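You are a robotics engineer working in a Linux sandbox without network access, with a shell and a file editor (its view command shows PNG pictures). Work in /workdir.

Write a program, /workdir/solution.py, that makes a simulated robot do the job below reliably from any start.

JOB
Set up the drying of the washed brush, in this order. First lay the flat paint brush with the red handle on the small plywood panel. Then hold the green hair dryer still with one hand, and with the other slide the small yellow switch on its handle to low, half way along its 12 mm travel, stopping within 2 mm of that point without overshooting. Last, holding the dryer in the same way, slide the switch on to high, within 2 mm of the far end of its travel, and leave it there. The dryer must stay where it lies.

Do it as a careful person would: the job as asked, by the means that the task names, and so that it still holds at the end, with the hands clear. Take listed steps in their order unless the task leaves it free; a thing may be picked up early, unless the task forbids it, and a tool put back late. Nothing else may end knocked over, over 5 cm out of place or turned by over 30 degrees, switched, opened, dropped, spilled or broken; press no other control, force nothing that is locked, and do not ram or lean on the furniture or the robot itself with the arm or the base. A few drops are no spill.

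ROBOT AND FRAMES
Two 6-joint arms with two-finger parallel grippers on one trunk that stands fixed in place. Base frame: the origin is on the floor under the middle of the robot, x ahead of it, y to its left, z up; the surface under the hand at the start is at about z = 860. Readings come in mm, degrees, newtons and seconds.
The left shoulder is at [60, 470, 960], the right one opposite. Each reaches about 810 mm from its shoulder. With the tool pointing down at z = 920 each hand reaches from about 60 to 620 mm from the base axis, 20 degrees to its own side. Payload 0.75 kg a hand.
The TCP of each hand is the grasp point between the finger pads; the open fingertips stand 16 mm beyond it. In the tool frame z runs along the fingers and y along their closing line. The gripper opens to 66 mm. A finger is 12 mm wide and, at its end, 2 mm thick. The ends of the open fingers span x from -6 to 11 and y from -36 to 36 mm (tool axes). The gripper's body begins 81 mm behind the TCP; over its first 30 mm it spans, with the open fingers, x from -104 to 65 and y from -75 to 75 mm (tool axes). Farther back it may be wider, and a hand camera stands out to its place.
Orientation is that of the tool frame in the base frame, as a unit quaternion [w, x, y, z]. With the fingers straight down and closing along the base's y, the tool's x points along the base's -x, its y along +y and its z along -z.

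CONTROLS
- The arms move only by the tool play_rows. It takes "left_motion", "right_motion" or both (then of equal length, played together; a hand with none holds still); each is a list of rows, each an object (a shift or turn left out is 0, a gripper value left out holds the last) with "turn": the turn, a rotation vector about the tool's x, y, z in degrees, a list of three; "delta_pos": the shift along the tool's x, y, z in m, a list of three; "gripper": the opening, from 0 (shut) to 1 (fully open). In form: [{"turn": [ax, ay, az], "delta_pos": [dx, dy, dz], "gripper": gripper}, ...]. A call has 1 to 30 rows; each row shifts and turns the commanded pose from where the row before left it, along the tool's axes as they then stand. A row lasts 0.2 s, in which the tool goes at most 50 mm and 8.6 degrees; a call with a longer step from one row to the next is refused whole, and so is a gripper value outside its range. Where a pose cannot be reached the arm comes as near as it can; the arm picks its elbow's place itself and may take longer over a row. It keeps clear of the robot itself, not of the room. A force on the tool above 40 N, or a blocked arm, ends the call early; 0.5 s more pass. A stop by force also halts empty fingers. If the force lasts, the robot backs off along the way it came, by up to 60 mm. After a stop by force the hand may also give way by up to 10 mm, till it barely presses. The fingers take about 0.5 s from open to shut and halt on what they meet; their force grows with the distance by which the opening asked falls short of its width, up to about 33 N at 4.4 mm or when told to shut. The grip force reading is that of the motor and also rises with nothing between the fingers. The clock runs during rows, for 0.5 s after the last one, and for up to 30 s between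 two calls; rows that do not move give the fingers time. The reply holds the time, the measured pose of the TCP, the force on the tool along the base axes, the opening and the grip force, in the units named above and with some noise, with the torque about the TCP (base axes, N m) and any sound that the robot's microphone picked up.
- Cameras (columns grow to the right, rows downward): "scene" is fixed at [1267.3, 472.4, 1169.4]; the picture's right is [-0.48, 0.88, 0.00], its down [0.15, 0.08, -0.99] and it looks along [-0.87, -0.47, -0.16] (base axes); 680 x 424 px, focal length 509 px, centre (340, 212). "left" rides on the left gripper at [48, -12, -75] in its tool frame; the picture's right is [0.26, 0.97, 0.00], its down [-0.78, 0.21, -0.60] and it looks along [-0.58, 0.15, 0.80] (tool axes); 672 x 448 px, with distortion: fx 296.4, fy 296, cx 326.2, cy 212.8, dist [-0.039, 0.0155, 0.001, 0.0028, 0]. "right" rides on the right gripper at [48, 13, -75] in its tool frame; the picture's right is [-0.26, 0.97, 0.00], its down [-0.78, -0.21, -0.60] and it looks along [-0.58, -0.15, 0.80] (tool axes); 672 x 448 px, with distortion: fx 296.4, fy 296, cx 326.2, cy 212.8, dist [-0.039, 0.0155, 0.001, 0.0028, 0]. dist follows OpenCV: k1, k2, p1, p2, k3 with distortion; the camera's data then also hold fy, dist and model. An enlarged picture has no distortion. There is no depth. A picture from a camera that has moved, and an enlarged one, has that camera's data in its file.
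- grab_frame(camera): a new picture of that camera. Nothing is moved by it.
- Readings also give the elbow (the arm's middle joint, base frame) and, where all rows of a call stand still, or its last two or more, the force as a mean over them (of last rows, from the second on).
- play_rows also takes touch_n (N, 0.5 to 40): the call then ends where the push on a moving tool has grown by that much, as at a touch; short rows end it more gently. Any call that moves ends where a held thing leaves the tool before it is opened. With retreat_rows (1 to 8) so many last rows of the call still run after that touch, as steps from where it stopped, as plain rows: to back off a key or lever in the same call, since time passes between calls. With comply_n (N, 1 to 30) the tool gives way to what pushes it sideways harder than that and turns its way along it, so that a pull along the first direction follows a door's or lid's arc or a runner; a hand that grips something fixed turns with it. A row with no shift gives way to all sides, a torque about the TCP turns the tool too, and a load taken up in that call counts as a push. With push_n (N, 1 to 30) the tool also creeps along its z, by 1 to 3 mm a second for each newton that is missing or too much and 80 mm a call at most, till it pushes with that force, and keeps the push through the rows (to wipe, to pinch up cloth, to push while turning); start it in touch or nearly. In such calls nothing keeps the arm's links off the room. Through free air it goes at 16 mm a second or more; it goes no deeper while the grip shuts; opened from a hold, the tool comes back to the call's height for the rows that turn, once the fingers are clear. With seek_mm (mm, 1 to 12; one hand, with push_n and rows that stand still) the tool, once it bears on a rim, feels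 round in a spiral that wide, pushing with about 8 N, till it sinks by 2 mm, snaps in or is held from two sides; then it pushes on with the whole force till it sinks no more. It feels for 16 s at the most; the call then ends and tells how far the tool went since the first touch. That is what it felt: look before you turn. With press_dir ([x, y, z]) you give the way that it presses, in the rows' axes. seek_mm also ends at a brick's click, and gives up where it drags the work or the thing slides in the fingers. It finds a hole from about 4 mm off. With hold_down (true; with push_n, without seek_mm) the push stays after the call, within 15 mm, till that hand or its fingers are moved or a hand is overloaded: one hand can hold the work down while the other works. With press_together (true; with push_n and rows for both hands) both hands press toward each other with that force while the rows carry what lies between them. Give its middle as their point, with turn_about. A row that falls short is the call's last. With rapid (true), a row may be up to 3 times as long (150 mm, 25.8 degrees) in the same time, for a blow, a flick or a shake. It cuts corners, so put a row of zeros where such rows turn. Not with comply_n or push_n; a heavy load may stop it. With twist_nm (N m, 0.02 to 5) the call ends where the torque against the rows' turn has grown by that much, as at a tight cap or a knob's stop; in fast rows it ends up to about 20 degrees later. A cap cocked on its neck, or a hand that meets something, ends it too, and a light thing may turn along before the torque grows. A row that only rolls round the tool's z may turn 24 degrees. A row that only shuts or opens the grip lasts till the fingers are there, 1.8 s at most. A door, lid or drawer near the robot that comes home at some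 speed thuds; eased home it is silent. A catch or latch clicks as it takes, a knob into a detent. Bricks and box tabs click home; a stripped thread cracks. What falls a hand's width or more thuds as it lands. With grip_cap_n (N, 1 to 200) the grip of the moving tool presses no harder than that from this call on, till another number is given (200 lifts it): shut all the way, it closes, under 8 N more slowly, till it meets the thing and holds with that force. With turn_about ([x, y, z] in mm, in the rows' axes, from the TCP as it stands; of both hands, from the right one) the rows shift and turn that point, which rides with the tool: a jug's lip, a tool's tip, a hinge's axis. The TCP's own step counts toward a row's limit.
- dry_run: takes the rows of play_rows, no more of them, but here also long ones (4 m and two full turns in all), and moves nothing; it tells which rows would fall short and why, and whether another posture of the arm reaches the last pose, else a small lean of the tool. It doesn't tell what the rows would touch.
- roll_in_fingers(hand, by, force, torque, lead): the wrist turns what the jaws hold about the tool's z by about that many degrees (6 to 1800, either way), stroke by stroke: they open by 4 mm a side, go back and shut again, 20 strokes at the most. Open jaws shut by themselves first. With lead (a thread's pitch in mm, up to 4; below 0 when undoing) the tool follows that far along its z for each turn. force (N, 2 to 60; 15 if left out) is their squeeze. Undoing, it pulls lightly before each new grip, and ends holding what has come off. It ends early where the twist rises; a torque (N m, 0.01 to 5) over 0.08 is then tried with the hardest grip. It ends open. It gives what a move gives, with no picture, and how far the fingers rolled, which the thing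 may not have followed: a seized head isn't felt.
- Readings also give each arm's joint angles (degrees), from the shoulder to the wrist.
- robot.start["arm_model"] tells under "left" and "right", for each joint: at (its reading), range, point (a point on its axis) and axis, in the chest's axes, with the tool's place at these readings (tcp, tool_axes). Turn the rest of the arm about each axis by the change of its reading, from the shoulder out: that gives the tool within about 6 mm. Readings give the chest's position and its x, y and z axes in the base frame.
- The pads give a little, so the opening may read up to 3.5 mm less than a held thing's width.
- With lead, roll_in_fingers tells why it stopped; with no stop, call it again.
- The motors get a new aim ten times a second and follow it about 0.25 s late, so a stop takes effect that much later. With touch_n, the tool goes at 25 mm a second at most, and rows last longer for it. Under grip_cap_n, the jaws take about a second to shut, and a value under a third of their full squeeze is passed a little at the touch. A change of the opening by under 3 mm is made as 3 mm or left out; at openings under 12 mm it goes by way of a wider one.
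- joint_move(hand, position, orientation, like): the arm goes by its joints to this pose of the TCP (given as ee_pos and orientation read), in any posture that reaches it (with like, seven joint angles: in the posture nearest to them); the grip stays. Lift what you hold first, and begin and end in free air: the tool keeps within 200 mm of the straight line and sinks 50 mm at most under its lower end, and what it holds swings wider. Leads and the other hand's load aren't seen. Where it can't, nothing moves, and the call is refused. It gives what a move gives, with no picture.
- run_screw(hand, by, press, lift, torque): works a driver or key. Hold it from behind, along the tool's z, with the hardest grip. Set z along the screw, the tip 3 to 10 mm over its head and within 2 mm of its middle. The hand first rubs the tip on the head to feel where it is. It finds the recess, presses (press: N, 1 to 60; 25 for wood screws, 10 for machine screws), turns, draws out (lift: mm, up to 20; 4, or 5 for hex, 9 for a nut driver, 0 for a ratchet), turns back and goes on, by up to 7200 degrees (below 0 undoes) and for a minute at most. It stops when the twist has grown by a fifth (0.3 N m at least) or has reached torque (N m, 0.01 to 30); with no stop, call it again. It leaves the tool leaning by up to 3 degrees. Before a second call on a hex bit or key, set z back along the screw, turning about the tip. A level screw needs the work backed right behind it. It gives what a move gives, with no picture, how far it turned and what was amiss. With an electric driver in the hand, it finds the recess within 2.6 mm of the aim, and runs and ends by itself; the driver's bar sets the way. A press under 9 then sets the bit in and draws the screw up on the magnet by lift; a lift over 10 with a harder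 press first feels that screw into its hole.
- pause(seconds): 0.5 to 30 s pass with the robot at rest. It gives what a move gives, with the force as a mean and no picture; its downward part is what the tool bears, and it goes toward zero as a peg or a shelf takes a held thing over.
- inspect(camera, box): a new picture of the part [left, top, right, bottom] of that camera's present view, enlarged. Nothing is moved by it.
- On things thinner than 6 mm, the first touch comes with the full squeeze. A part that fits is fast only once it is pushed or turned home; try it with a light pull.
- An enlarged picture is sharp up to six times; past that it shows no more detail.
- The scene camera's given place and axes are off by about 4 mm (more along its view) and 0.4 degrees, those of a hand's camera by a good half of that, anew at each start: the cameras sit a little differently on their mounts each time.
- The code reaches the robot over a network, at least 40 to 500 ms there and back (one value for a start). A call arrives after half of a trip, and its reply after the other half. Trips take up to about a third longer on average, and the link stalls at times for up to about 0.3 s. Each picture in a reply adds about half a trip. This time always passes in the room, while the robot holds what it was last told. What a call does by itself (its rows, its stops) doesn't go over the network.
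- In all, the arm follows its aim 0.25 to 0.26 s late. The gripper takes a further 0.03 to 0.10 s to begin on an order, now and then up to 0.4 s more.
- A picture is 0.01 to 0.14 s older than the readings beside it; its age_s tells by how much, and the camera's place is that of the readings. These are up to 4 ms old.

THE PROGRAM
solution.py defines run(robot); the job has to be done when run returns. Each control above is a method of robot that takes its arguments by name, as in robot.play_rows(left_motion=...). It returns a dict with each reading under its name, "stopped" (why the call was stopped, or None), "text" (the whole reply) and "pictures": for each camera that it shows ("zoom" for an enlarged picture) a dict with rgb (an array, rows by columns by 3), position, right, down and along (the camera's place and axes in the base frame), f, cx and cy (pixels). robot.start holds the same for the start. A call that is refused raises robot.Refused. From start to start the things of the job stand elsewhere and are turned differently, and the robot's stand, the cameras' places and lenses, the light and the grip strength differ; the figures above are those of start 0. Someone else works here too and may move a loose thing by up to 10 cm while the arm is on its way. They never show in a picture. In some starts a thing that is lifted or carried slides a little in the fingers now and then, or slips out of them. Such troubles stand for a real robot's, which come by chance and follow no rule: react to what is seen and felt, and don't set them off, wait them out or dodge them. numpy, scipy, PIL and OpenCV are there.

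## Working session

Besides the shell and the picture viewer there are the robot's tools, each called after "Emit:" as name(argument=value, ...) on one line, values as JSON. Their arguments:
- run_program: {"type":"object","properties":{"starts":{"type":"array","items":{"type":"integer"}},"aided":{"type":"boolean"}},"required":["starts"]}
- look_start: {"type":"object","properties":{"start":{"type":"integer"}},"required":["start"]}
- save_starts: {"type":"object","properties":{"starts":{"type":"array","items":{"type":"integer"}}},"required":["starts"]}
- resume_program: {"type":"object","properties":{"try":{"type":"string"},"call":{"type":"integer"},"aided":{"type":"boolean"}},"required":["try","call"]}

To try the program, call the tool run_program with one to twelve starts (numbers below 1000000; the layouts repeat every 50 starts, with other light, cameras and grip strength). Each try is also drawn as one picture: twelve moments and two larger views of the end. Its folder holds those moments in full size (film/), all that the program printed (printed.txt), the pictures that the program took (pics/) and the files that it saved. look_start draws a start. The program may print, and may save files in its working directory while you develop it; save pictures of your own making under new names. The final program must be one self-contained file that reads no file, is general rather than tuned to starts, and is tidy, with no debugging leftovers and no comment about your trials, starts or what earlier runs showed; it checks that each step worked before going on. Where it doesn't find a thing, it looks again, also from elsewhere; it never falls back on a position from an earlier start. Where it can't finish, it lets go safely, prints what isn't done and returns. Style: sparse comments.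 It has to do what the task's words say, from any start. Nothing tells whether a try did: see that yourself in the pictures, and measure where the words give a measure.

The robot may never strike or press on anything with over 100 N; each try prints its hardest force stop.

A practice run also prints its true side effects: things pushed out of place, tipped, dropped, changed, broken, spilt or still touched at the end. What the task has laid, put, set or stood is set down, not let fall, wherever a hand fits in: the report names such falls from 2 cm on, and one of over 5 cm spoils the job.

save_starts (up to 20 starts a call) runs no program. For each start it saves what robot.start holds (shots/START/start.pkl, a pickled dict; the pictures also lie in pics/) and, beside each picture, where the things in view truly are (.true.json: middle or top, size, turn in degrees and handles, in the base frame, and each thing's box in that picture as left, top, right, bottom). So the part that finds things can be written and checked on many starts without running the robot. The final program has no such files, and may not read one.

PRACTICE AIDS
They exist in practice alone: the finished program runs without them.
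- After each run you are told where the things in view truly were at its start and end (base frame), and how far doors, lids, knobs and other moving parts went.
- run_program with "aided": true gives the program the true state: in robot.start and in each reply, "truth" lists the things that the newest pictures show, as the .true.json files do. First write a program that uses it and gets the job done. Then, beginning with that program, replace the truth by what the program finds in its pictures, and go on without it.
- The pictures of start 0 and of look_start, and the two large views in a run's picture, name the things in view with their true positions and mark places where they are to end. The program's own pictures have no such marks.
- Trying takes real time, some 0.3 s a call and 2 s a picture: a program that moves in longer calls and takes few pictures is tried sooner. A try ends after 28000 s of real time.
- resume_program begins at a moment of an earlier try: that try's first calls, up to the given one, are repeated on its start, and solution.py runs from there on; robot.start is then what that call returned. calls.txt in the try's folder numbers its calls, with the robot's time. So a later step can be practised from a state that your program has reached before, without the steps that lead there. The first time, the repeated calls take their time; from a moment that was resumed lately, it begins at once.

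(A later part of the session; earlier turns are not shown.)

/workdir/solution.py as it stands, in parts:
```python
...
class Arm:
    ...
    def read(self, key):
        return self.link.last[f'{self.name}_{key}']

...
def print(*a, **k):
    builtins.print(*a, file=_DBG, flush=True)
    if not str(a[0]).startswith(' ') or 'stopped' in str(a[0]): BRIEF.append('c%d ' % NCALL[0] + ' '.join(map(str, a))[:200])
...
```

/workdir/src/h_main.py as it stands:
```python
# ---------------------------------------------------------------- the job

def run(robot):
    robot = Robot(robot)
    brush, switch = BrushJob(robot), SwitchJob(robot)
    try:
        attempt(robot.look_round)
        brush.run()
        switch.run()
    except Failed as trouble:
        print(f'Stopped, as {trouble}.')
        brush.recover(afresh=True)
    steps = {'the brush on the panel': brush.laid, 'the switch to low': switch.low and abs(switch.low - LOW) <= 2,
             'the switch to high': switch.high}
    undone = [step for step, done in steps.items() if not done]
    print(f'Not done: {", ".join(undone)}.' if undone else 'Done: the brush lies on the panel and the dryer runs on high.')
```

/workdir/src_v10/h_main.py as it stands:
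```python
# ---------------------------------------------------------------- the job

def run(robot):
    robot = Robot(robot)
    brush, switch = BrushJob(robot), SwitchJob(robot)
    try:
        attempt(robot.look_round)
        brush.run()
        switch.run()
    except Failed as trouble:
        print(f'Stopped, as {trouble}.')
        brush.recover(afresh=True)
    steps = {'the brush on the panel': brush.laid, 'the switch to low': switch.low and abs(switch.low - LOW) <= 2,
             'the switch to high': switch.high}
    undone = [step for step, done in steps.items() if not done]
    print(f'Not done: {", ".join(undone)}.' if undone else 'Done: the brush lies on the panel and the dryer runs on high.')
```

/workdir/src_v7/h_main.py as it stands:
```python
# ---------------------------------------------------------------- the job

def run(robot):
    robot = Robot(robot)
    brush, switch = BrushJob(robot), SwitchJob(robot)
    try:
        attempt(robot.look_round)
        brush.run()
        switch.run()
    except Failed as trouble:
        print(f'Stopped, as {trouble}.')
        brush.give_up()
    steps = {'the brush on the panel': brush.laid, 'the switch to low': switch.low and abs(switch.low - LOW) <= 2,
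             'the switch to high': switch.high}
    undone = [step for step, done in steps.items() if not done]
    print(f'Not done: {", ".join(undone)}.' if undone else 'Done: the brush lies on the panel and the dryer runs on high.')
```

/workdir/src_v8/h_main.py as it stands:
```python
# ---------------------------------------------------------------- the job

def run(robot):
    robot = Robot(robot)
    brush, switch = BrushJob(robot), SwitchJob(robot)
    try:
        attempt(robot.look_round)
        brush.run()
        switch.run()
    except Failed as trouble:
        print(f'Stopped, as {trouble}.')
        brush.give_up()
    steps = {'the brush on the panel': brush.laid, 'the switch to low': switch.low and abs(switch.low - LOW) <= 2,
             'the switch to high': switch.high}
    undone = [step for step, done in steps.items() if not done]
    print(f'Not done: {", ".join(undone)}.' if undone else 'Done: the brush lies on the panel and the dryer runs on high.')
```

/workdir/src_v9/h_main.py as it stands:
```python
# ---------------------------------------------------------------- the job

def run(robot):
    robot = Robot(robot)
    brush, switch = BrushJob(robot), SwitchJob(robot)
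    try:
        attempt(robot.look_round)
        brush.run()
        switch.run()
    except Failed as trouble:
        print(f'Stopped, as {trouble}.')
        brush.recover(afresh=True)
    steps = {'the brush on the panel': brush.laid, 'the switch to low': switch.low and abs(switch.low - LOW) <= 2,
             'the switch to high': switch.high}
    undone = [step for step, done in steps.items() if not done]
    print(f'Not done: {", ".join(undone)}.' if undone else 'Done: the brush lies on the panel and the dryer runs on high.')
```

Emit:
run_program(starts=[624,625,626,627,628,629,630,631,632,633,634,635], aided=true)

```text
start 624: the program ran to its end; ended at 236 s after 158 calls; force stops 0; side effects: none; picture: runs/057_start624/film.png
truly, at the start (base frame, mm): paint brush middle [496.0, -431.0, 868.0], turned -39.0 degrees; plywood painting panel middle [426.0, 237.0, 869.0], turned 153.0 degrees; hair dryer middle [459.0, -115.0, 891.0], turned 55.0 degrees; hair dryer switch middle [496.0, -90.0, 911.0], slid to -0.0 (shut 0.0, open 12.0); hair dryer impeller middle [437.0, -32.0, 900.0], turned to -1.6 degrees (shut 0.0, open 360.0)
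truly, at the end (base frame, mm): paint brush middle [423.0, 234.0, 886.0], turned 127.0 degrees; plywood painting panel middle [426.0, 237.0, 869.0], turned 153.0 degrees; hair dryer middle [458.0, -115.0, 891.0], turned 55.0 degrees; hair dryer switch middle [485.0, -83.0, 912.0], slid to 12.0 (shut 0.0, open 12.0)
truly, parts that move: hair dryer switch slides from 0 (shut) to 12 (open) mm: -0 at the start, -0 to 12 on the way, 12 at the end; hair dryer impeller turns from 0 (shut) to 360 (open) degrees: -1.6 at the start, -1.6 to 273180 on the way, 273180 at the end
x-76/50 | right handle | left ferrule | laid c90 | hold left 54/56 | (5.5) | s=5.5/5.5 | c133 The switch rests at 5.5 mm. | s=11.9/12.0 | c148 The switch rests at 11.9 mm. | c158 Done: the brush lies on the panel and the dryer runs on high.

start 625: the program ran to its end; ended at 239 s after 170 calls; force stops 0; side effects: none; picture: runs/057_start625/film.png
truly, at the start (base frame, mm): paint brush middle [554.0, -420.0, 868.0], turned 145.0 degrees; plywood painting panel middle [521.0, 125.0, 869.0], turned -83.0 degrees; hair dryer middle [532.0, -169.0, 891.0], turned 104.0 degrees; hair dryer switch middle [537.0, -125.0, 910.0], slid to -0.0 (shut 0.0, open 12.0)
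truly, at the end (base frame, mm): paint brush middle [510.0, 123.0, 886.0], turned -81.0 degrees; plywood painting panel middle [511.0, 125.0, 869.0], turned -82.0 degrees; hair dryer middle [530.0, -171.0, 891.0], turned 103.0 degrees; hair dryer switch middle [524.0, -130.0, 912.0], slid to 12.0 (shut 0.0, open 12.0); spray can cap middle [685.0, 500.0, 1034.0], turned -80.0 degrees
truly, parts that move: hair dryer switch slides from 0 (shut) to 12 (open) mm: -0 at the start, -0 to 12 on the way, 12 at the end
x36/66 | right ferrule | left handle | laid c78 | hold left 0/0 | (3.9) | (6.0) | s=5.9/5.9 | c150 The switch rests at 5.9 mm. | s=12.0/12.0 | c162 The switch rests at 12.0 mm. | c170 Done: the brush lies on the panel and the dryer runs on high.

start 626: the program ran to its end; ended at 270 s after 173 calls; force stops 0; side effects: none; picture: runs/057_start626/film.png
truly, at the start (base frame, mm): paint brush middle [439.0, -408.0, 868.0], turned -76.0 degrees; plywood painting panel middle [457.0, 225.0, 869.0], turned -109.0 degrees; hair dryer middle [436.0, -109.0, 891.0], turned 50.0 degrees; hair dryer switch middle [475.0, -86.0, 911.0], slid to -0.0 (shut 0.0, open 12.0)
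truly, at the end (base frame, mm): paint brush middle [458.0, 226.0, 886.0], turned 83.0 degrees; plywood painting panel middle [459.0, 224.0, 869.0], turned -110.0 degrees; hair dryer middle [436.0, -108.0, 891.0], turned 51.0 degrees; hair dryer switch middle [465.0, -77.0, 912.0], slid to 12.0 (shut 0.0, open 12.0)
truly, parts that move: hair dryer switch slides from 0 (shut) to 12 (open) mm: -0 at the start, -0 to 12 on the way, 12 at the end; spray nozzle slides from 0 (shut) to 3 (open) mm: -0 at the start, -0 to -0 on the way, -0 at the end
x-76/50 | right handle | left ferrule | laid c84 | hold left 54/55 | (4.8) | (5.7) | s=5.6/5.7 | c141 The switch rests at 5.6 mm. | s=11.9/12.0 | c164 The switch rests at 11.9 mm. | c173 Done: the brush lies on the panel and the dryer runs on high.

start 627: the program ran to its end; ended at 265 s after 169 calls; force stops 0; side effects: none; picture: runs/057_start627/film.png
truly, at the start (base frame, mm): paint brush middle [494.0, -411.0, 868.0], turned 179.0 degrees; plywood painting panel middle [456.0, 300.0, 869.0], turned 0.0 degrees; hair dryer middle [394.0, -67.0, 888.0], turned -14.0 degrees; hair dryer switch middle [427.0, -91.0, 914.0], slid to -0.0 (shut 0.0, open 12.0)
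truly, at the end (base frame, mm): paint brush middle [455.0, 295.0, 886.0], turned 178.0 degrees; plywood painting panel middle [456.0, 300.0, 869.0], turned 0.0 degrees; hair dryer middle [398.0, -67.0, 888.0], turned -14.0 degrees; hair dryer switch middle [434.0, -80.0, 915.0], slid to 12.0 (shut 0.0, open 12.0); spray can cap middle [635.0, 500.0, 1034.0], turned -80.0 degrees; black spray can middle [635.0, 500.0, 943.0], turned -80.0 degrees
truly, parts that move: hair dryer switch slides from 0 (shut) to 12 (open) mm: -0 at the start, -0 to 12 on the way, 12 at the end
x-76/50 | right handle | left ferrule | laid c89 | hold left 54/57 | (3.9) | (5.3) | s=5.3/5.3 | c142 The switch rests at 5.3 mm. | s=12.0/12.0 | c160 The switch rests at 12.0 mm. | c169 Done: the brush lies on the panel and the dryer runs on high.

start 628: the program ran to its end; ended at 256 s after 166 calls; force stops 0; side effects: none; picture: runs/057_start628/film.png
truly, at the start (base frame, mm): paint brush middle [533.0, -438.0, 868.0], turned -58.0 degrees; plywood painting panel middle [429.0, 216.0, 869.0], turned 165.0 degrees; hair dryer middle [457.0, -67.0, 892.0], turned -134.0 degrees; hair dryer switch middle [416.0, -87.0, 911.0], slid to -0.0 (shut 0.0, open 12.0)
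truly, at the end (base frame, mm): paint brush middle [424.0, 224.0, 886.0], turned 166.0 degrees; plywood painting panel middle [428.0, 214.0, 869.0], turned 166.0 degrees; hair dryer middle [455.0, -69.0, 892.0], turned -131.0 degrees; hair dryer switch middle [424.0, -98.0, 912.0], slid to 12.0 (shut 0.0, open 12.0); spray can cap middle [635.0, 500.0, 1034.0], turned -80.0 degrees; black spray can middle [635.0, 500.0, 943.0], turned -80.0 degrees; hair dryer impeller middle [467.0, -154.0, 900.0], turned to 328980.8 degrees (shut 0.0, open 360.0)
truly, parts that move: hair dryer switch slides from 0 (shut) to 12 (open) mm: -0 at the start, -0 to 12 on the way, 12 at the end; hair dryer impeller turns from 0 (shut) to 360 (open) degrees: -0.7 at the start, -0.7 to 328981 on the way, 328981 at the end
x-76/49 | right handle | left ferrule | laid c89 | hold left 54/57 | (4.8) | (5.5) | s=5.3/5.3 | c142 The switch rests at 5.3 mm. | s=12.1/12.0 | c157 The switch rests at 12.0 mm. | c166 Done: the brush lies on the panel and the dryer runs on high.

start 629: the program ran to its end; ended at 247 s after 166 calls; force stops 0; side effects: none; picture: runs/057_start629/film.png
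truly, at the start (base frame, mm): paint brush middle [432.0, -365.0, 868.0], turned -42.0 degrees; plywood painting panel middle [487.0, 232.0, 869.0], turned 100.0 degrees; hair dryer middle [455.0, -152.0, 891.0], turned 88.0 degrees; hair dryer switch middle [472.0, -110.0, 911.0], slid to -0.0 (shut 0.0, open 12.0)
truly, at the end (base frame, mm): paint brush middle [491.0, 245.0, 886.0], turned 104.0 degrees; plywood painting panel middle [486.0, 232.0, 869.0], turned 100.0 degrees; hair dryer middle [454.0, -151.0, 891.0], turned 87.0 degrees; hair dryer switch middle [460.0, -109.0, 912.0], slid to 12.0 (shut 0.0, open 12.0); hair dryer impeller middle [391.0, -92.0, 900.0], turned to 240851.9 degrees (shut 0.0, open 360.0)
truly, parts that move: hair dryer switch slides from 0 (shut) to 12 (open) mm: -0 at the start, -0 to 12 on the way, 12 at the end; hair dryer impeller turns from 0 (shut) to 360 (open) degrees: -1.6 at the start, -1.6 to 240852 on the way, 240852 at the end
c23 Brush: the brush is not where the right hand saw it. | x-76/50 | right handle | left ferrule | laid c96 | hold right 54/57 | (4.9) | s=4.9/4.7 | c139 The switch rests at 4.9 mm. | s=12.1/12.0 | c157 The switch rests at 12.0 mm. | c166 Done: the brush lies on the panel and the dryer runs on high.

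start 630: the program ran to its end; ended at 261 s after 194 calls; force stops 0; side effects: none; picture: runs/057_start630/film.png
truly, at the start (base frame, mm): paint brush middle [440.0, -395.0, 868.0], turned -112.0 degrees; plywood painting panel middle [458.0, 185.0, 869.0], turned 99.0 degrees; hair dryer middle [420.0, -136.0, 888.0], turned -27.0 degrees; hair dryer switch middle [447.0, -168.0, 914.0], slid to -0.0 (shut 0.0, open 12.0); hair dryer impeller middle [498.0, -102.0, 906.0], turned to -0.1 degrees (shut 0.0, open 360.0)
truly, at the end (base frame, mm): paint brush middle [460.0, 188.0, 886.0], turned 98.0 degrees; plywood painting panel middle [456.0, 185.0, 869.0], turned 99.0 degrees; hair dryer middle [423.0, -135.0, 888.0], turned -26.0 degrees; hair dryer switch middle [456.0, -156.0, 915.0], slid to 12.0 (shut 0.0, open 12.0); webbing spray can middle [597.0, 672.0, 929.0], turned -53.0 degrees
truly, parts that move: hair dryer switch slides from 0 (shut) to 12 (open) mm: -0 at the start, -0 to 12 on the way, 12 at the end; hair dryer impeller turns from 0 (shut) to 360 (open) degrees: -0.1 at the start, -0.3 to 281317 on the way, 281317 at the end
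g-12 | g-12 | x26/66 | slid | g33 | g30 | x-76/50 | right handle | left ferrule | laid c110 | hold left 54/57 | (5.3) | s=5.2/5.2 | c165 The switch rests at 5.2 mm. | s=12.0/12.0 | c185 The switch rests at 12.0 mm. | c194 Done: the brush lies on the panel and the dryer runs on high.

start 631: the program ran to its end; ended at 225 s after 161 calls; force stops 0; side effects: none; picture: runs/057_start631/film.png
truly, at the start (base frame, mm): paint brush middle [474.0, -302.0, 868.0], turned -15.0 degrees; plywood painting panel middle [439.0, 121.0, 869.0], turned -97.0 degrees; hair dryer middle [429.0, -120.0, 891.0], turned -90.0 degrees; hair dryer switch middle [413.0, -162.0, 910.0], slid to -0.0 (shut 0.0, open 12.0)
truly, at the end (base frame, mm): paint brush middle [431.0, 119.0, 886.0], turned 85.0 degrees; plywood painting panel middle [439.0, 121.0, 869.0], turned -97.0 degrees; hair dryer middle [432.0, -118.0, 891.0], turned -91.0 degrees; hair dryer switch middle [428.0, -160.0, 912.0], slid to 12.0 (shut 0.0, open 12.0); spray can cap middle [635.0, 450.0, 1034.0], turned -80.0 degrees; black spray can middle [635.0, 450.0, 943.0], turned -80.0 degrees; hair dryer impeller middle [497.0, -175.0, 900.0], turned to 343573.2 degrees (shut 0.0, open 360.0); spray can cap middle [770.0, 415.0, 1034.0], turned -105.0 degrees
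truly, parts that move: hair dryer switch slides from 0 (shut) to 12 (open) mm: -0 at the start, -0 to 12 on the way, 12 at the end; hair dryer impeller turns from 0 (shut) to 360 (open) degrees: -1.7 at the start, -1.7 to 343573 on the way, 343573 at the end
x-76/50 | right handle | left ferrule | laid c84 | hold left 54/56 | (4.8) | (5.1) | s=5.0/5.1 | c135 The switch rests at 5.0 mm. | s=12.0/12.0 | c152 The switch rests at 12.0 mm. | c161 Done: the brush lies on the panel and the dryer runs on high.

start 632: the program ran to its end; ended at 333 s after 208 calls; force stops 0; side effects: none; picture: runs/057_start632/film.png
truly, at the start (base frame, mm): paint brush middle [480.0, -203.0, 868.0], turned -25.0 degrees; plywood painting panel middle [517.0, 354.0, 869.0], turned 76.0 degrees; hair dryer middle [479.0, -20.0, 891.0], turned -90.0 degrees; hair dryer switch middle [463.0, -62.0, 910.0], slid to -0.0 (shut 0.0, open 12.0)
truly, at the end (base frame, mm): paint brush middle [514.0, 352.0, 886.0], turned -102.0 degrees; plywood painting panel middle [520.0, 353.0, 869.0], turned 76.0 degrees; hair dryer middle [481.0, -25.0, 891.0], turned -86.0 degrees; hair dryer switch middle [480.0, -67.0, 912.0], slid to 12.0 (shut 0.0, open 12.0); black spray can middle [685.0, 550.0, 943.0], turned -80.0 degrees; webbing spray can middle [647.0, 722.0, 929.0], turned -53.0 degrees
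truly, parts that move: hair dryer switch slides from 0 (shut) to 12 (open) mm: -0 at the start, -0 to 12 on the way, 12 at the end; hair dryer impeller turns from 0 (shut) to 360 (open) degrees: -1.5 at the start, -2 to -1.5 on the way, -2 at the end
g-25 | g-15 | g-10 | x-30/23 | slid | g7 | g9 | g12 | x-76/42 | right handle | left ferrule | laid c123 | hold left 54/56 | (3.8) | (4.9) | (5.3) | s=5.2/5.2 | c182 The switch rests at 5.2 mm. | s=12.0/12.0 | c199 The switch rests at 12.1 mm. | c208 Done: the brush lies on the panel and the dryer runs on high.

start 633: the program ran to its end; ended at 269 s after 161 calls; force stops 0; side effects: none; picture: runs/057_start633/film.png
truly, at the start (base frame, mm): paint brush middle [414.0, -395.0, 868.0], turned -144.0 degrees; plywood painting panel middle [468.0, 340.0, 869.0], turned 178.0 degrees; hair dryer middle [458.0, -108.0, 891.0], turned -114.0 degrees; hair dryer switch middle [427.0, -140.0, 910.0], slid to -0.0 (shut 0.0, open 12.0)
truly, at the end (base frame, mm): paint brush middle [469.0, 338.0, 886.0], turned 153.0 degrees; plywood painting panel middle [468.0, 341.0, 869.0], turned 178.0 degrees; hair dryer middle [456.0, -108.0, 891.0], turned -113.0 degrees; hair dryer switch middle [436.0, -145.0, 912.0], slid to 12.0 (shut 0.0, open 12.0)
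truly, parts that move: hair dryer switch slides from 0 (shut) to 12 (open) mm: -0 at the start, -0 to 12 on the way, 12 at the end; hair dryer impeller turns from 0 (shut) to 360 (open) degrees: -0.4 at the start, -0.4 to -0.4 on the way, -0.4 at the end
x-76/50 | right handle | left ferrule | laid c87 | hold left 54/56 | (4.9) | s=4.9/5.0 | c137 The switch rests at 4.9 mm. | s=11.9/12.0 | c152 The switch rests at 11.9 mm. | c161 Done: the brush lies on the panel and the dryer runs on high.

start 634: the program ran to its end; ended at 340 s after 254 calls; force stops 0; side effects: none; picture: runs/057_start634/film.png
truly, at the start (base frame, mm): paint brush middle [411.0, -312.0, 868.0], turned -173.0 degrees; plywood painting panel middle [471.0, 211.0, 869.0], turned 80.0 degrees; hair dryer middle [379.0, -100.0, 888.0], turned -24.0 degrees; hair dryer switch middle [408.0, -130.0, 914.0], slid to -0.0 (shut 0.0, open 12.0); hair dryer impeller middle [455.0, -61.0, 906.0], turned to 0.3 degrees (shut 0.0, open 360.0)
truly, at the end (base frame, mm): paint brush middle [444.0, 172.0, 886.0], turned 80.0 degrees; plywood painting panel middle [434.0, 165.0, 869.0], turned 82.0 degrees; hair dryer middle [380.0, -100.0, 888.0], turned -23.0 degrees; hair dryer switch middle [414.0, -119.0, 915.0], slid to 12.0 (shut 0.0, open 12.0); black spray can middle [635.0, 550.0, 943.0], turned -80.0 degrees
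truly, parts that move: hair dryer switch slides from 0 (shut) to 12 (open) mm: -0 at the start, -0 to 12 on the way, 12 at the end; hair dryer impeller turns from 0 (shut) to 360 (open) degrees: 0.3 at the start, 0.3 to 329054 on the way, 329054 at the end
g3 | g1 | g-2 | x-30/28 | slid | g39 | g39 | x-76/50 | right handle | c91    [stopped] 91 stopped in row 5 (right hand): the held thing left the tool; the commanded pose is now the | c91 Brush: the right arm was stopped: stopped in row 5 (right hand): the held thing left the tool; the commanded pose is now the measured one. | g39 | x-76/50 | right handle | left ferrule | laid c168 | hold left 54/56 | (4.9) | (6.1) | s=6.1/6.1 | c227 The switch rests at 6.1 mm. | s=12.0/12.0 | c245 The switch rests at 11.9 mm. | c254 Done: the brush lies on the panel and the dryer runs on high.

start 635: the program ran to its end; ended at 266 s after 157 calls; force stops 0; side effects: none; picture: runs/057_start635/film.png
truly, at the start (base frame, mm): paint brush middle [543.0, -328.0, 868.0], turned -34.0 degrees; plywood painting panel middle [478.0, 308.0, 869.0], turned -155.0 degrees; hair dryer middle [514.0, -71.0, 891.0], turned 155.0 degrees; hair dryer switch middle [483.0, -40.0, 910.0], slid to -0.0 (shut 0.0, open 12.0)
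truly, at the end (base frame, mm): paint brush middle [475.0, 303.0, 886.0], turned -158.0 degrees; plywood painting panel middle [478.0, 308.0, 869.0], turned -155.0 degrees; hair dryer middle [512.0, -73.0, 891.0], turned 155.0 degrees; hair dryer switch middle [475.0, -52.0, 912.0], slid to 12.0 (shut 0.0, open 12.0); spray can cap middle [685.0, 500.0, 1034.0], turned -80.0 degrees; black spray can middle [685.0, 500.0, 943.0], turned -80.0 degrees; webbing spray can middle [647.0, 672.0, 929.0], turned -53.0 degrees
truly, parts that move: hair dryer switch slides from 0 (shut) to 12 (open) mm: -0 at the start, -0 to 12 on the way, 12 at the end; spray nozzle slides from 0 (shut) to 3 (open) mm: -0 at the start, -0 to -0 on the way, -0 at the end
x-76/50 | right handle | left ferrule | laid c80 | hold right 54/55 | (5.5) | s=5.2/5.3 | c134 The switch rests at 5.2 mm. | s=12.1/12.0 | c148 The switch rests at 12.0 mm. | c157 Done: the brush lies on the panel and the dryer runs on high.
```

Emit:
run_program(starts=[636,637,638,639,640,641,642,643,644,645,648,649], aided=true)

```text
start 636: the program ran to its end; ended at 287 s after 174 calls; force stops 0; side effects: none; picture: runs/058_start636/film.png
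truly, at the start (base frame, mm): paint brush middle [459.0, -270.0, 868.0], turned -9.0 degrees; plywood painting panel middle [474.0, 315.0, 869.0], turned 13.0 degrees; hair dryer middle [562.0, 56.0, 891.0], turned -176.0 degrees; hair dryer switch middle [519.0, 68.0, 910.0], slid to -0.0 (shut 0.0, open 12.0); hair dryer impeller middle [511.0, -14.0, 900.0], turned to -0.3 degrees (shut 0.0, open 360.0)
truly, at the end (base frame, mm): paint brush middle [471.0, 315.0, 886.0], turned -167.0 degrees; plywood painting panel middle [474.0, 316.0, 869.0], turned 13.0 degrees; hair dryer middle [563.0, 53.0, 891.0], turned -176.0 degrees; hair dryer switch middle [520.0, 54.0, 912.0], slid to 12.0 (shut 0.0, open 12.0); spray can cap middle [685.0, 550.0, 1034.0], turned -80.0 degrees
truly, parts that move: hair dryer switch slides from 0 (shut) to 12 (open) mm: -0 at the start, -0 to 12 on the way, 12 at the end; hair dryer impeller turns from 0 (shut) to 360 (open) degrees: -0.3 at the start, -0.3 to -0.3 on the way, -0.3 at the end
x-76/50 | right handle | left ferrule | laid c81 | hold right 0/0 | (4.8) | (6.6) | s=6.8/6.6 | c149 The switch rests at 6.8 mm. | s=11.8/12.0 | c166 The switch rests at 12.1 mm. | c174 Done: the brush lies on the panel and the dryer runs on high.

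start 637: the program ran to its end; ended at 326 s after 208 calls; force stops 0; side effects: none; picture: runs/058_start637/film.png
truly, at the start (base frame, mm): paint brush middle [499.0, -262.0, 868.0], turned -145.0 degrees; plywood painting panel middle [392.0, 225.0, 869.0], turned 1.0 degrees; hair dryer middle [407.0, -67.0, 891.0], turned -92.0 degrees; hair dryer switch middle [390.0, -108.0, 910.0], slid to -0.0 (shut 0.0, open 12.0)
truly, at the end (base frame, mm): paint brush middle [390.0, 222.0, 886.0], turned -166.0 degrees; plywood painting panel middle [393.0, 224.0, 869.0], turned 1.0 degrees; hair dryer middle [412.0, -66.0, 891.0], turned -92.0 degrees; hair dryer switch middle [407.0, -108.0, 912.0], slid to 12.0 (shut 0.0, open 12.0); spray can cap middle [635.0, 500.0, 1034.0], turned -80.0 degrees; black spray can middle [635.0, 500.0, 943.0], turned -80.0 degrees
truly, parts that move: hair dryer switch slides from 0 (shut) to 12 (open) mm: -0 at the start, -0 to 12 on the way, 12 at the end; hair dryer impeller turns from 0 (shut) to 360 (open) degrees: -1.6 at the start, -1.6 to -1.6 on the way, -1.6 at the end
g1 | g0 | x26/66 | slid | g34 | g35 | x36/64 | right ferrule | left handle | laid c130 | hold left 54/56 | (4.6) | (6.1) | s=6.1/6.1 | c182 The switch rests at 6.1 mm. | s=12.1/12.0 | c199 The switch rests at 12.0 mm. | c208 Done: the brush lies on the panel and the dryer runs on high.

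start 638: the program ran to its end; ended at 277 s after 197 calls; force stops 0; side effects: none; picture: runs/058_start638/film.png
truly, at the start (base frame, mm): paint brush middle [560.0, -386.0, 868.0], turned 136.0 degrees; plywood painting panel middle [472.0, 314.0, 869.0], turned 78.0 degrees; hair dryer middle [527.0, -103.0, 891.0], turned 46.0 degrees; hair dryer switch middle [567.0, -83.0, 911.0], slid to -0.0 (shut 0.0, open 12.0); hair dryer impeller middle [518.0, -17.0, 900.0], turned to -1.6 degrees (shut 0.0, open 360.0)
truly, at the end (base frame, mm): paint brush middle [474.0, 315.0, 886.0], turned 78.0 degrees; plywood painting panel middle [469.0, 315.0, 869.0], turned 77.0 degrees; hair dryer middle [527.0, -102.0, 891.0], turned 47.0 degrees; hair dryer switch middle [558.0, -74.0, 912.0], slid to 12.0 (shut 0.0, open 12.0); spray can cap middle [685.0, 500.0, 1034.0], turned -80.0 degrees; spray nozzle middle [647.0, 672.0, 1008.0], slid to -0.0 (shut 0.0, open 3.0); black spray can middle [685.0, 500.0, 943.0], turned -80.0 degrees; webbing spray can middle [647.0, 672.0, 929.0], turned -53.0 degrees
truly, parts that move: hair dryer switch slides from 0 (shut) to 12 (open) mm: -0 at the start, -0 to 12 on the way, 12 at the end; hair dryer impeller turns from 0 (shut) to 360 (open) degrees: -1.6 at the start, -1.6 to 326316 on the way, 326316 at the end; spray nozzle slides from 0 (shut) to 3 (open) mm: -0 at the start, -0 to -0 on the way, -0 at the end
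x36/66 | right ferrule | left handle | laid c82 | hold left 54/56 | (4.6) | (4.6) | (4.5) | s=4.4/4.4 | (5.5) | s=5.4/5.5 | c166 The switch rests at 5.4 mm. | s=11.9/12.0 | c187 The switch rests at 12.0 mm. | c197 Done: the brush lies on the panel and the dryer runs on high.

start 639: the program ran to its end; ended at 267 s after 171 calls; force stops 0; side effects: none; picture: runs/058_start639/film.png
truly, at the start (base frame, mm): paint brush middle [429.0, -397.0, 868.0], turned 21.0 degrees; plywood painting panel middle [421.0, 219.0, 869.0], turned 117.0 degrees; hair dryer middle [375.0, -87.0, 888.0], turned -25.0 degrees; hair dryer switch middle [404.0, -118.0, 914.0], slid to -0.0 (shut 0.0, open 12.0); hair dryer impeller middle [452.0, -51.0, 906.0], turned to -1.4 degrees (shut 0.0, open 360.0)
truly, at the end (base frame, mm): paint brush middle [432.0, 219.0, 886.0], turned 118.0 degrees; plywood painting panel middle [423.0, 220.0, 869.0], turned 117.0 degrees; hair dryer middle [375.0, -88.0, 888.0], turned -25.0 degrees; hair dryer switch middle [408.0, -107.0, 915.0], slid to 12.0 (shut 0.0, open 12.0); black spray can middle [635.0, 500.0, 943.0], turned -80.0 degrees; webbing spray can middle [597.0, 672.0, 929.0], turned -53.0 degrees
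truly, parts that move: hair dryer switch slides from 0 (shut) to 12 (open) mm: -0 at the start, -0 to 12 on the way, 12 at the end; hair dryer impeller turns from 0 (shut) to 360 (open) degrees: -1.4 at the start, -1.4 to 287148 on the way, 287148 at the end
g31 | x-76/50 | right handle | left ferrule | laid c80 | hold left 54/56 | (3.7) | (4.6) | (5.6) | s=5.7/5.7 | c147 The switch rests at 5.7 mm. | s=12.0/12.0 | c162 The switch rests at 12.0 mm. | c171 Done: the brush lies on the panel and the dryer runs on high.

start 640: the program ran to its end; ended at 301 s after 202 calls; force stops 0; side effects: none; picture: runs/058_start640/film.png
truly, at the start (base frame, mm): paint brush middle [463.0, -401.0, 868.0], turned -132.0 degrees; plywood painting panel middle [479.0, 284.0, 869.0], turned 153.0 degrees; hair dryer middle [446.0, -149.0, 891.0], turned -90.0 degrees; hair dryer switch middle [430.0, -191.0, 910.0], slid to -0.0 (shut 0.0, open 12.0); spray can cap middle [685.0, 500.0, 1034.0], turned -80.0 degrees; spray nozzle middle [647.0, 672.0, 1008.0], slid to -0.0 (shut 0.0, open 3.0); black spray can middle [685.0, 500.0, 943.0], turned -80.0 degrees
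truly, at the end (base frame, mm): paint brush middle [481.0, 292.0, 886.0], turned 144.0 degrees; plywood painting panel middle [480.0, 285.0, 869.0], turned 153.0 degrees; hair dryer middle [448.0, -149.0, 891.0], turned -91.0 degrees; hair dryer switch middle [444.0, -191.0, 912.0], slid to 12.0 (shut 0.0, open 12.0); hair dryer impeller middle [513.0, -206.0, 900.0], turned to 358211.5 degrees (shut 0.0, open 360.0); black spray can middle [685.0, 500.0, 943.0], turned -80.0 degrees
truly, parts that move: hair dryer switch slides from 0 (shut) to 12 (open) mm: -0 at the start, -0 to 12 on the way, 12 at the end; spray nozzle slides from 0 (shut) to 3 (open) mm: -0 at the start, -0 to -0 on the way, -0 at the end; hair dryer impeller turns from 0 (shut) to 360 (open) degrees: -1.9 at the start, -1.9 to 358212 on the way, 358212 at the end
g-18 | g-19 | g-18 | x46/66 | slid | x-76/50 | right handle | left ferrule | laid c118 | hold left 54/57 | (4.6) | (6.3) | s=6.2/6.2 | c175 The switch rests at 6.2 mm. | s=12.1/12.0 | c193 The switch rests at 12.1 mm. | c202 Done: the brush lies on the panel and the dryer runs on high.

start 641: the program ran to its end; ended at 245 s after 170 calls; force stops 0; side effects: none; picture: runs/058_start641/film.png
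truly, at the start (base frame, mm): paint brush middle [402.0, -414.0, 868.0], turned -101.0 degrees; plywood painting panel middle [482.0, 215.0, 869.0], turned 104.0 degrees; hair dryer middle [532.0, -86.0, 888.0], turned -25.0 degrees; hair dryer switch middle [561.0, -116.0, 914.0], slid to -0.0 (shut 0.0, open 12.0); hair dryer impeller middle [609.0, -49.0, 906.0], turned to -1.3 degrees (shut 0.0, open 360.0)
truly, at the end (base frame, mm): paint brush middle [482.0, 219.0, 886.0], turned 101.0 degrees; plywood painting panel middle [481.0, 215.0, 869.0], turned 104.0 degrees; hair dryer middle [536.0, -85.0, 888.0], turned -24.0 degrees; hair dryer switch middle [569.0, -105.0, 915.0], slid to 12.0 (shut 0.0, open 12.0)
truly, parts that move: hair dryer switch slides from 0 (shut) to 12 (open) mm: -0 at the start, -0 to 12 on the way, 12 at the end; hair dryer impeller turns from 0 (shut) to 360 (open) degrees: -1.3 at the start, -1.3 to 272388 on the way, 272388 at the end; spray nozzle slides from 0 (shut) to 3 (open) mm: -0 at the start, -0 to -0 on the way, -0 at the end
c22 Brush: the brush is not where the right hand saw it. | x-76/49 | right handle | left ferrule | laid c99 | hold left 54/57 | (5.3) | s=5.1/5.1 | c144 The switch rests at 5.1 mm. | s=11.9/12.0 | c161 The switch rests at 12.0 mm. | c170 Done: the brush lies on the panel and the dryer runs on high.

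start 642: the program ran to its end; ended at 259 s after 199 calls; force stops 0; side effects: none; picture: runs/058_start642/film.png
truly, at the start (base frame, mm): paint brush middle [443.0, -414.0, 868.0], turned 145.0 degrees; plywood painting panel middle [420.0, 252.0, 869.0], turned 1.0 degrees; hair dryer middle [428.0, -186.0, 891.0], turned -98.0 degrees; hair dryer switch middle [408.0, -225.0, 910.0], slid to -0.0 (shut 0.0, open 12.0); spray can cap middle [635.0, 500.0, 1034.0], turned -80.0 degrees; spray nozzle middle [597.0, 672.0, 1008.0], slid to -0.0 (shut 0.0, open 3.0); black spray can middle [635.0, 500.0, 943.0], turned -80.0 degrees; webbing spray can middle [597.0, 672.0, 929.0], turned -53.0 degrees
truly, at the end (base frame, mm): paint brush middle [423.0, 251.0, 886.0], turned 0.0 degrees; plywood painting panel middle [420.0, 252.0, 869.0], turned 1.0 degrees; hair dryer middle [430.0, -179.0, 888.0], turned -96.0 degrees; hair dryer switch middle [422.0, -217.0, 915.0], slid to 12.0 (shut 0.0, open 12.0); hair dryer impeller middle [489.0, -240.0, 906.0], turned to 306875.7 degrees (shut 0.0, open 360.0)
truly, parts that move: hair dryer switch slides from 0 (shut) to 12 (open) mm: -0 at the start, -0 to 12 on the way, 12 at the end; spray nozzle slides from 0 (shut) to 3 (open) mm: -0 at the start, -0 to -0 on the way, -0 at the end; hair dryer impeller turns from 0 (shut) to 360 (open) degrees: -1.7 at the start, -1.7 to 306876 on the way, 306876 at the end
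g-12 | g3 | g8 | x46/61 | slid | g26 | g25 | x-76/50 | right handle | left ferrule | laid c124 | hold left 54/58 | (6.3) | s=6.2/6.3 | c172 The switch rests at 6.2 mm. | s=12.1/12.0 | c190 The switch rests at 12.0 mm. | c199 Done: the brush lies on the panel and the dryer runs on high.

start 643: the program ran to its end; ended at 226 s after 174 calls; force stops 0; side effects: none; picture: runs/058_start643/film.png
truly, at the start (base frame, mm): paint brush middle [586.0, -457.0, 868.0], turned 127.0 degrees; plywood painting panel middle [496.0, 182.0, 869.0], turned 41.0 degrees; hair dryer middle [552.0, -189.0, 891.0], turned 97.0 degrees; hair dryer switch middle [563.0, -145.0, 911.0], slid to -0.0 (shut 0.0, open 12.0); hair dryer impeller middle [480.0, -141.0, 900.0], turned to -1.5 degrees (shut 0.0, open 360.0)
truly, at the end (base frame, mm): paint brush middle [506.0, 203.0, 886.0], turned 45.0 degrees; plywood painting panel middle [497.0, 181.0, 869.0], turned 42.0 degrees; hair dryer middle [550.0, -189.0, 891.0], turned 96.0 degrees; hair dryer switch middle [549.0, -147.0, 912.0], slid to 12.0 (shut 0.0, open 12.0); spray can cap middle [685.0, 450.0, 1034.0], turned -80.0 degrees; hair dryer impeller middle [478.0, -141.0, 900.0], turned to 313139.9 degrees (shut 0.0, open 360.0)
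truly, parts that move: hair dryer switch slides from 0 (shut) to 12 (open) mm: -0 at the start, -0 to 12 on the way, 12 at the end; hair dryer impeller turns from 0 (shut) to 360 (open) degrees: -1.5 at the start, -1.5 to 313140 on the way, 313140 at the end
x36/66 | right ferrule | left handle | laid c83 | hold left 0/0 | (5.2) | s=5.3/5.1 | c148 The switch rests at 5.3 mm. | s=12.2/12.0 | c165 The switch rests at 12.1 mm. | c174 Done: the brush lies on the panel and the dryer runs on high.

start 644: the program ran to its end; ended at 283 s after 205 calls; force stops 0; side effects: none; picture: runs/058_start644/film.png
truly, at the start (base frame, mm): paint brush middle [456.0, -163.0, 868.0], turned -172.0 degrees; plywood painting panel middle [482.0, 342.0, 869.0], turned -101.0 degrees; hair dryer middle [382.0, 45.0, 887.0], turned -82.0 degrees; hair dryer switch middle [371.0, 4.0, 912.0], slid to -0.0 (shut 0.0, open 12.0)
truly, at the end (base frame, mm): paint brush middle [484.0, 345.0, 886.0], turned 80.0 degrees; plywood painting panel middle [479.0, 343.0, 869.0], turned -102.0 degrees; hair dryer middle [384.0, 44.0, 887.0], turned -83.0 degrees; hair dryer switch middle [385.0, 5.0, 914.0], slid to 12.0 (shut 0.0, open 12.0); spray can cap middle [635.0, 550.0, 1034.0], turned -80.0 degrees; black spray can middle [635.0, 550.0, 943.0], turned -80.0 degrees; spray nozzle middle [597.0, 722.0, 1008.0], slid to -0.0 (shut 0.0, open 3.0); webbing spray can middle [597.0, 722.0, 929.0], turned -53.0 degrees; spray can cap middle [770.0, 515.0, 1034.0], turned -105.0 degrees
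truly, parts that move: hair dryer switch slides from 0 (shut) to 12 (open) mm: -0 at the start, -0 to 12 on the way, 12 at the end; spray nozzle slides from 0 (shut) to 3 (open) mm: -0 at the start, -0 to -0 on the way, -0 at the end; hair dryer impeller turns from 0 (shut) to 360 (open) degrees: -1.8 at the start, -1.8 to -1.8 on the way, -1.8 at the end
g0 | g-3 | x-76/50 | slid | g37 | g34 | x36/66 | right ferrule | left handle | laid c126 | hold left 54/56 | (4.1) | (5.6) | s=5.4/5.4 | c178 The switch rests at 5.4 mm. | s=12.0/12.0 | c196 The switch rests at 11.8 mm. | c205 Done: the brush lies on the panel and the dryer runs on high.

start 645: the program ran to its end; ended at 273 s after 202 calls; force stops 0; side effects: none; picture: runs/058_start645/film.png
truly, at the start (base frame, mm): paint brush middle [524.0, -362.0, 868.0], turned 133.0 degrees; plywood painting panel middle [395.0, 230.0, 869.0], turned -76.0 degrees; hair dryer middle [400.0, -75.0, 891.0], turned -123.0 degrees; hair dryer switch middle [365.0, -102.0, 910.0], slid to -0.0 (shut 0.0, open 12.0)
truly, at the end (base frame, mm): paint brush middle [388.0, 232.0, 886.0], turned -74.0 degrees; plywood painting panel middle [393.0, 230.0, 869.0], turned -76.0 degrees; hair dryer middle [400.0, -76.0, 891.0], turned -123.0 degrees; hair dryer switch middle [375.0, -109.0, 912.0], slid to 12.0 (shut 0.0, open 12.0); hair dryer impeller middle [425.0, -158.0, 900.0], turned to 302197.0 degrees (shut 0.0, open 360.0); spray can cap middle [770.0, 465.0, 1034.0], turned -105.0 degrees
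truly, parts that move: hair dryer switch slides from 0 (shut) to 12 (open) mm: -0 at the start, -0 to 12 on the way, 12 at the end; hair dryer impeller turns from 0 (shut) to 360 (open) degrees: 302197 at the start, 302197 to 302197 on the way, 302197 at the end
g-20 | g-15 | x-76/50 | slid | g30 | g28 | x36/66 | right ferrule | left handle | laid c115 | hold left 54/57 | (5.0) | s=4.4/4.5 | (6.2) | s=5.8/5.8 | c178 The switch rests at 5.8 mm. | s=12.0/12.0 | c193 The switch rests at 12.0 mm. | c202 Done: the brush lies on the panel and the dryer runs on high.

start 648: the program ran to its end; ended at 240 s after 161 calls; force stops 0; side effects: none; picture: runs/058_start648/film.png
truly, at the start (base frame, mm): paint brush middle [381.0, -315.0, 868.0], turned -71.0 degrees; plywood painting panel middle [412.0, 407.0, 869.0], turned -89.0 degrees; hair dryer middle [392.0, -79.0, 891.0], turned 3.0 degrees; hair dryer switch middle [434.0, -93.0, 910.0], slid to -0.0 (shut 0.0, open 12.0); hair dryer impeller middle [444.0, -11.0, 900.0], turned to -0.2 degrees (shut 0.0, open 360.0)
truly, at the end (base frame, mm): paint brush middle [419.0, 409.0, 886.0], turned 92.0 degrees; plywood painting panel middle [414.0, 407.0, 869.0], turned -89.0 degrees; hair dryer middle [390.0, -78.0, 888.0], turned 3.0 degrees; hair dryer switch middle [429.0, -80.0, 915.0], slid to 12.0 (shut 0.0, open 12.0)
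truly, parts that move: hair dryer switch slides from 0 (shut) to 12 (open) mm: -0 at the start, -0 to 12 on the way, 12 at the end; hair dryer impeller turns from 0 (shut) to 360 (open) degrees: -0.2 at the start, -0.2 to 257701 on the way, 257701 at the end; spray nozzle slides from 0 (shut) to 3 (open) mm: -0 at the start, -0 to -0 on the way, -0 at the end
x-76/50 | right handle | left ferrule | laid c84 | hold left 54/56 | (4.1) | (5.7) | s=5.8/5.8 | c138 The switch rests at 5.8 mm. | s=12.0/12.0 | c152 The switch rests at 12.0 mm. | c161 Done: the brush lies on the panel and the dryer runs on high.

start 649: the program ran to its end; ended at 265 s after 158 calls; force stops 0; side effects: none; picture: runs/058_start649/film.png
truly, at the start (base frame, mm): paint brush middle [401.0, -419.0, 868.0], turned -7.0 degrees; plywood painting panel middle [424.0, 241.0, 869.0], turned -33.0 degrees; hair dryer middle [448.0, -78.0, 889.0], turned -63.0 degrees; hair dryer switch middle [452.0, -119.0, 914.0], slid to -0.0 (shut 0.0, open 12.0)
truly, at the end (base frame, mm): paint brush middle [428.0, 238.0, 886.0], turned 132.0 degrees; plywood painting panel middle [426.0, 243.0, 869.0], turned -33.0 degrees; hair dryer middle [450.0, -79.0, 889.0], turned -63.0 degrees; hair dryer switch middle [464.0, -115.0, 916.0], slid to 12.0 (shut 0.0, open 12.0); spray can cap middle [635.0, 500.0, 1034.0], turned -80.0 degrees; black spray can middle [635.0, 500.0, 943.0], turned -80.0 degrees; webbing spray can middle [597.0, 672.0, 929.0], turned -53.0 degrees
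truly, parts that move: hair dryer switch slides from 0 (shut) to 12 (open) mm: -0 at the start, -0 to 12 on the way, 12 at the end
x-76/50 | right handle | left ferrule | laid c82 | hold left 54/56 | (4.7) | (5.7) | s=5.8/5.7 | c134 The switch rests at 5.8 mm. | s=12.0/12.0 | c149 The switch rests at 12.0 mm. | c158 Done: the brush lies on the panel and the dryer runs on high.
```

```bash
cd /workdir && for r in 057_start629 058_start641; do grep -n "brush\|Brush" runs/$r/dbg.txt | head -9 | cut -c1-230; echo; done; cp -r src src_v11
```

```text
16:  f006 c14 find brush [ 444.4 -359.5  870.8] -42.4 up [-0.1 -0.1] err [12.4  5.5  2.8 -0.   0.1 -0.4] {'red': (84, 0.93), 'bristle': (51, 0.84)}
18:  f007 c16 find brush [ 430.8 -362.9  871.4] -39.8 up [0.8 0.1] err [-1.2  2.1  3.4 -0.5 -0.7  2.2] {'red': (108, 0.97), 'bristle': (61, 0.98)}
23:  f009 c19 fit brush [ 430.4 -363.   871.9] -40.0 up [0.8 0.1] err [-1.6  2.   3.9 -0.5 -0.7  2. ] {'red': (85, 1.0), 'bristle': (22, 0.36)}
25:  f010 c23 fit brush [ 430.4 -363.   871.9] -40.0 up [0.8 0.1] err [36.4 62.   3.9 -0.5 -0.7  3. ] {'red': (0, 0.0), 'bristle': (0, 0.0)}
26:Brush: the brush is not where the right hand saw it.
28:  f011 c27 find brush [ 402.  -418.6  868.4] -44.3 up [-0.4  0.1] err [ 8.   6.4  0.4  0.4  0.2 -1.3] {'red': (85, 0.93), 'bristle': (54, 0.87)}
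30:  f012 c29 find brush [ 393.  -416.7  871. ] -41.3 up [-0.1 -0.6] err [-1.   8.3  3.  -0.4  0.5  1.7] {'red': (131, 0.98), 'bristle': (58, 1.0)}
35:  f014 c31 fit brush [ 391.3 -417.1  870.9] -41.5 up [ 0.3 -1.1] err [-2.7  7.9  2.9 -1.   0.5  1.5] {'red': (149, 1.0)}
37:  f015 c35 fit brush [ 391.6 -417.   869.2] -41.7 up [-0.  -1.3] err [-2.4  8.   1.2 -0.9  0.9  1.3] {'red': (126, 1.0)}

16:  f006 c14 find brush [ 403.7 -404.4  864.9] -100.5 up [-0.2  1.4] err [ 1.7  9.6 -3.1 -0.1 -1.4  0.5] {'red': (98, 0.96), 'bristle': (34, 0.58)}
18:  f007 c16 find brush [ 399.5 -413.4  867.8] -101.8 up [ 0.1 -0.5] err [-2.5  0.6 -0.2 -0.   0.6 -0.8] {'red': (121, 1.0), 'bristle': (60, 0.98)}
23:  f009 c19 fit brush [ 403.9 -412.7  871.5] -101.0 up [ 0.7 -1.2] err [ 1.9  1.3  3.5 -0.4  1.3  0. ] {'red': (152, 1.0)}
25:  f010 c22 fit brush [ 403.9 -412.7  871.5] -101.0 up [ 0.7 -1.2] err [  7.9 -83.7   3.5  -0.4   1.3   2. ] {'red': (0, 0.0)}
26:Brush: the brush is not where the right hand saw it.
28:  f011 c26 find brush [ 398.7 -318.7  865.5] -103.8 up [-0.4  0.8] err [ 2.7 10.3 -2.5  0.2 -0.8 -0.8] {'red': (82, 0.85), 'bristle': (29, 0.55)}
30:  f012 c28 find brush [ 398.1 -336.2  866.7] -104.1 up [ 1.  -0.9] err [ 2.1 -7.2 -1.3 -0.8  1.1 -1.1] {'red': (104, 0.95), 'bristle': (63, 1.0)}
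35:  f014 c31 fit brush [ 398.4 -327.2  872. ] -103.7 up [ 1.3 -1.5] err [ 2.4  1.8  4.  -0.9  1.8 -0.7] {'red': (156, 1.0)}
37:  f015 c35 fit brush [ 397.9 -326.   870.6] -103.4 up [ 0.9 -2. ] err [ 1.9  3.   2.6 -0.4  2.2 -0.4] {'red': (148, 1.0)}
```

```bash
cd /workdir && ./build.sh src/h_main.py nodbg && cp solution.py dev/solution_059.py && python3 - <<'E'
import ast,re
s=open('solution.py').read(); t=ast.parse(s)
names=[n.name for n in ast.walk(t) if isinstance(n,(ast.FunctionDef,ast.ClassDef))]
consts=[x.id for n in t.body if isinstance(n,ast.Assign) for tt in n.targets for x in ast.walk(tt) if isinstance(x,ast.Name)]
print('used once:',[n for n in set(names+consts) if len(re.findall(r'\b'+n+r'\b',s))<2])
attrs={n.attr for n in ast.walk(t) if isinstance(n,ast.Attribute) and isinstance(n.ctx,ast.Store)}
loads={n.attr for n in ast.walk(t) if isinstance(n,ast.Attribute) and isinstance(n.ctx,ast.Load)}
print('attrs never read:',attrs-loads)
print('long:',[i for i,l in enumerate(s.split('\n')) if len(l)>130])
E
grep -n "open(\|truth\|pickle\|imwrite\|import \|print(" solution.py; grep -n "#" solution.py | cut -c1-170; ls runs | sed 's/.*start//' | sort -n | uniq | tail -5; cat dev/rests.py
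```

```text
1540 solution.py
used once: ['__call__', '__matmul__']
attrs never read: set()
long: []
2:import contextlib
3:import itertools
4:import math
6:import cv2
7:import numpy as np
8:from scipy.spatial.transform import Rotation
1008:                print(f'Brush: {trouble}.')
1325:                print(f'Switch: {trouble}.')
1505:                print(f'The switch rests at {self.low:.1f} mm.')
1522:        print(f'The switch rests at {self.high:.1f} mm.')
1535:        print(f'Stopped, as {trouble}.')
1540:    print(f'Not done: {", ".join(undone)}.' if undone else 'Done: the brush lies on the panel and the dryer runs on high.')
27:# ---------------------------------------------------------------- geometry
92:# ---------------------------------------------------------------- shapes: lists of (colour, layer, convex points)
108:# The dryer's frame lies on the handle's top, under the switch at off: y along the slide, x to the barrel's rear.
157:# For keeping clear, things and arms are sets of balls: rows of x, y, z, radius.
181:# ---------------------------------------------------------------- pictures
183:ROUGH = {'bristle': 0.8, 'red': 0.3, 'green': 0.2, 'wood': 0.4}  # mm by which an outline may stray from its shape
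449:BENDS = np.array(list(itertools.product(np.sinh(np.linspace(-2.5, 2.5, 21)) / 28, repeat=2)))  # radians a step, near and far
491:# ---------------------------------------------------------------- arms
747:# ---------------------------------------------------------------- finding things and moving among them
758:        self.doubt = np.diag([1.3, 1.2, 1.5, 3, 2.2, 2] * 2 + [0] * 6) ** 2  # of both arms' joint offsets and a thing's pose
940:# ---------------------------------------------------------------- the brush
942:ENDS = {'handle': (-76, 0), 'ferrule': (36, 180)}  # place along the brush, and the side that the camera is on
945:EMPTY, ON_EDGE = 8, 18  # widths of the grip below which it holds nothing, or the brush by its flat faces
995:        self.leeway = 8  # mm by which a look from afar is taken to be off; more after a failure
1231:# ---------------------------------------------------------------- the switch
1525:# ---------------------------------------------------------------- the job
643
644
645
648
649
import sys,glob,os
from PIL import Image, ImageDraw
sys.path.insert(0,'dev'); from mont import mont
def rests(d):
    calls=[l.split() for l in open(d+'/calls.txt') if l.strip()]
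    pics=sorted(p for p in glob.glob(d+'/pics/*.png') if not os.path.basename(p).startswith('000'))
    k=0; out=[]
    for i,c in enumerate(calls):
        if c[3] in ('grab_frame','inspect'):
            if calls[i-1][3]=='pause': out.append(pics[k])
            k+=1
    assert k==len(pics),(k,len(pics))
    return out
if __name__=='__main__':
    P=[]
    for d in sys.argv[1:]:
        r=rests(d); print(d,[os.path.basename(p) for p in r]); P+=r
    mont(P,'/tmp/m.png',5,0.45)
```

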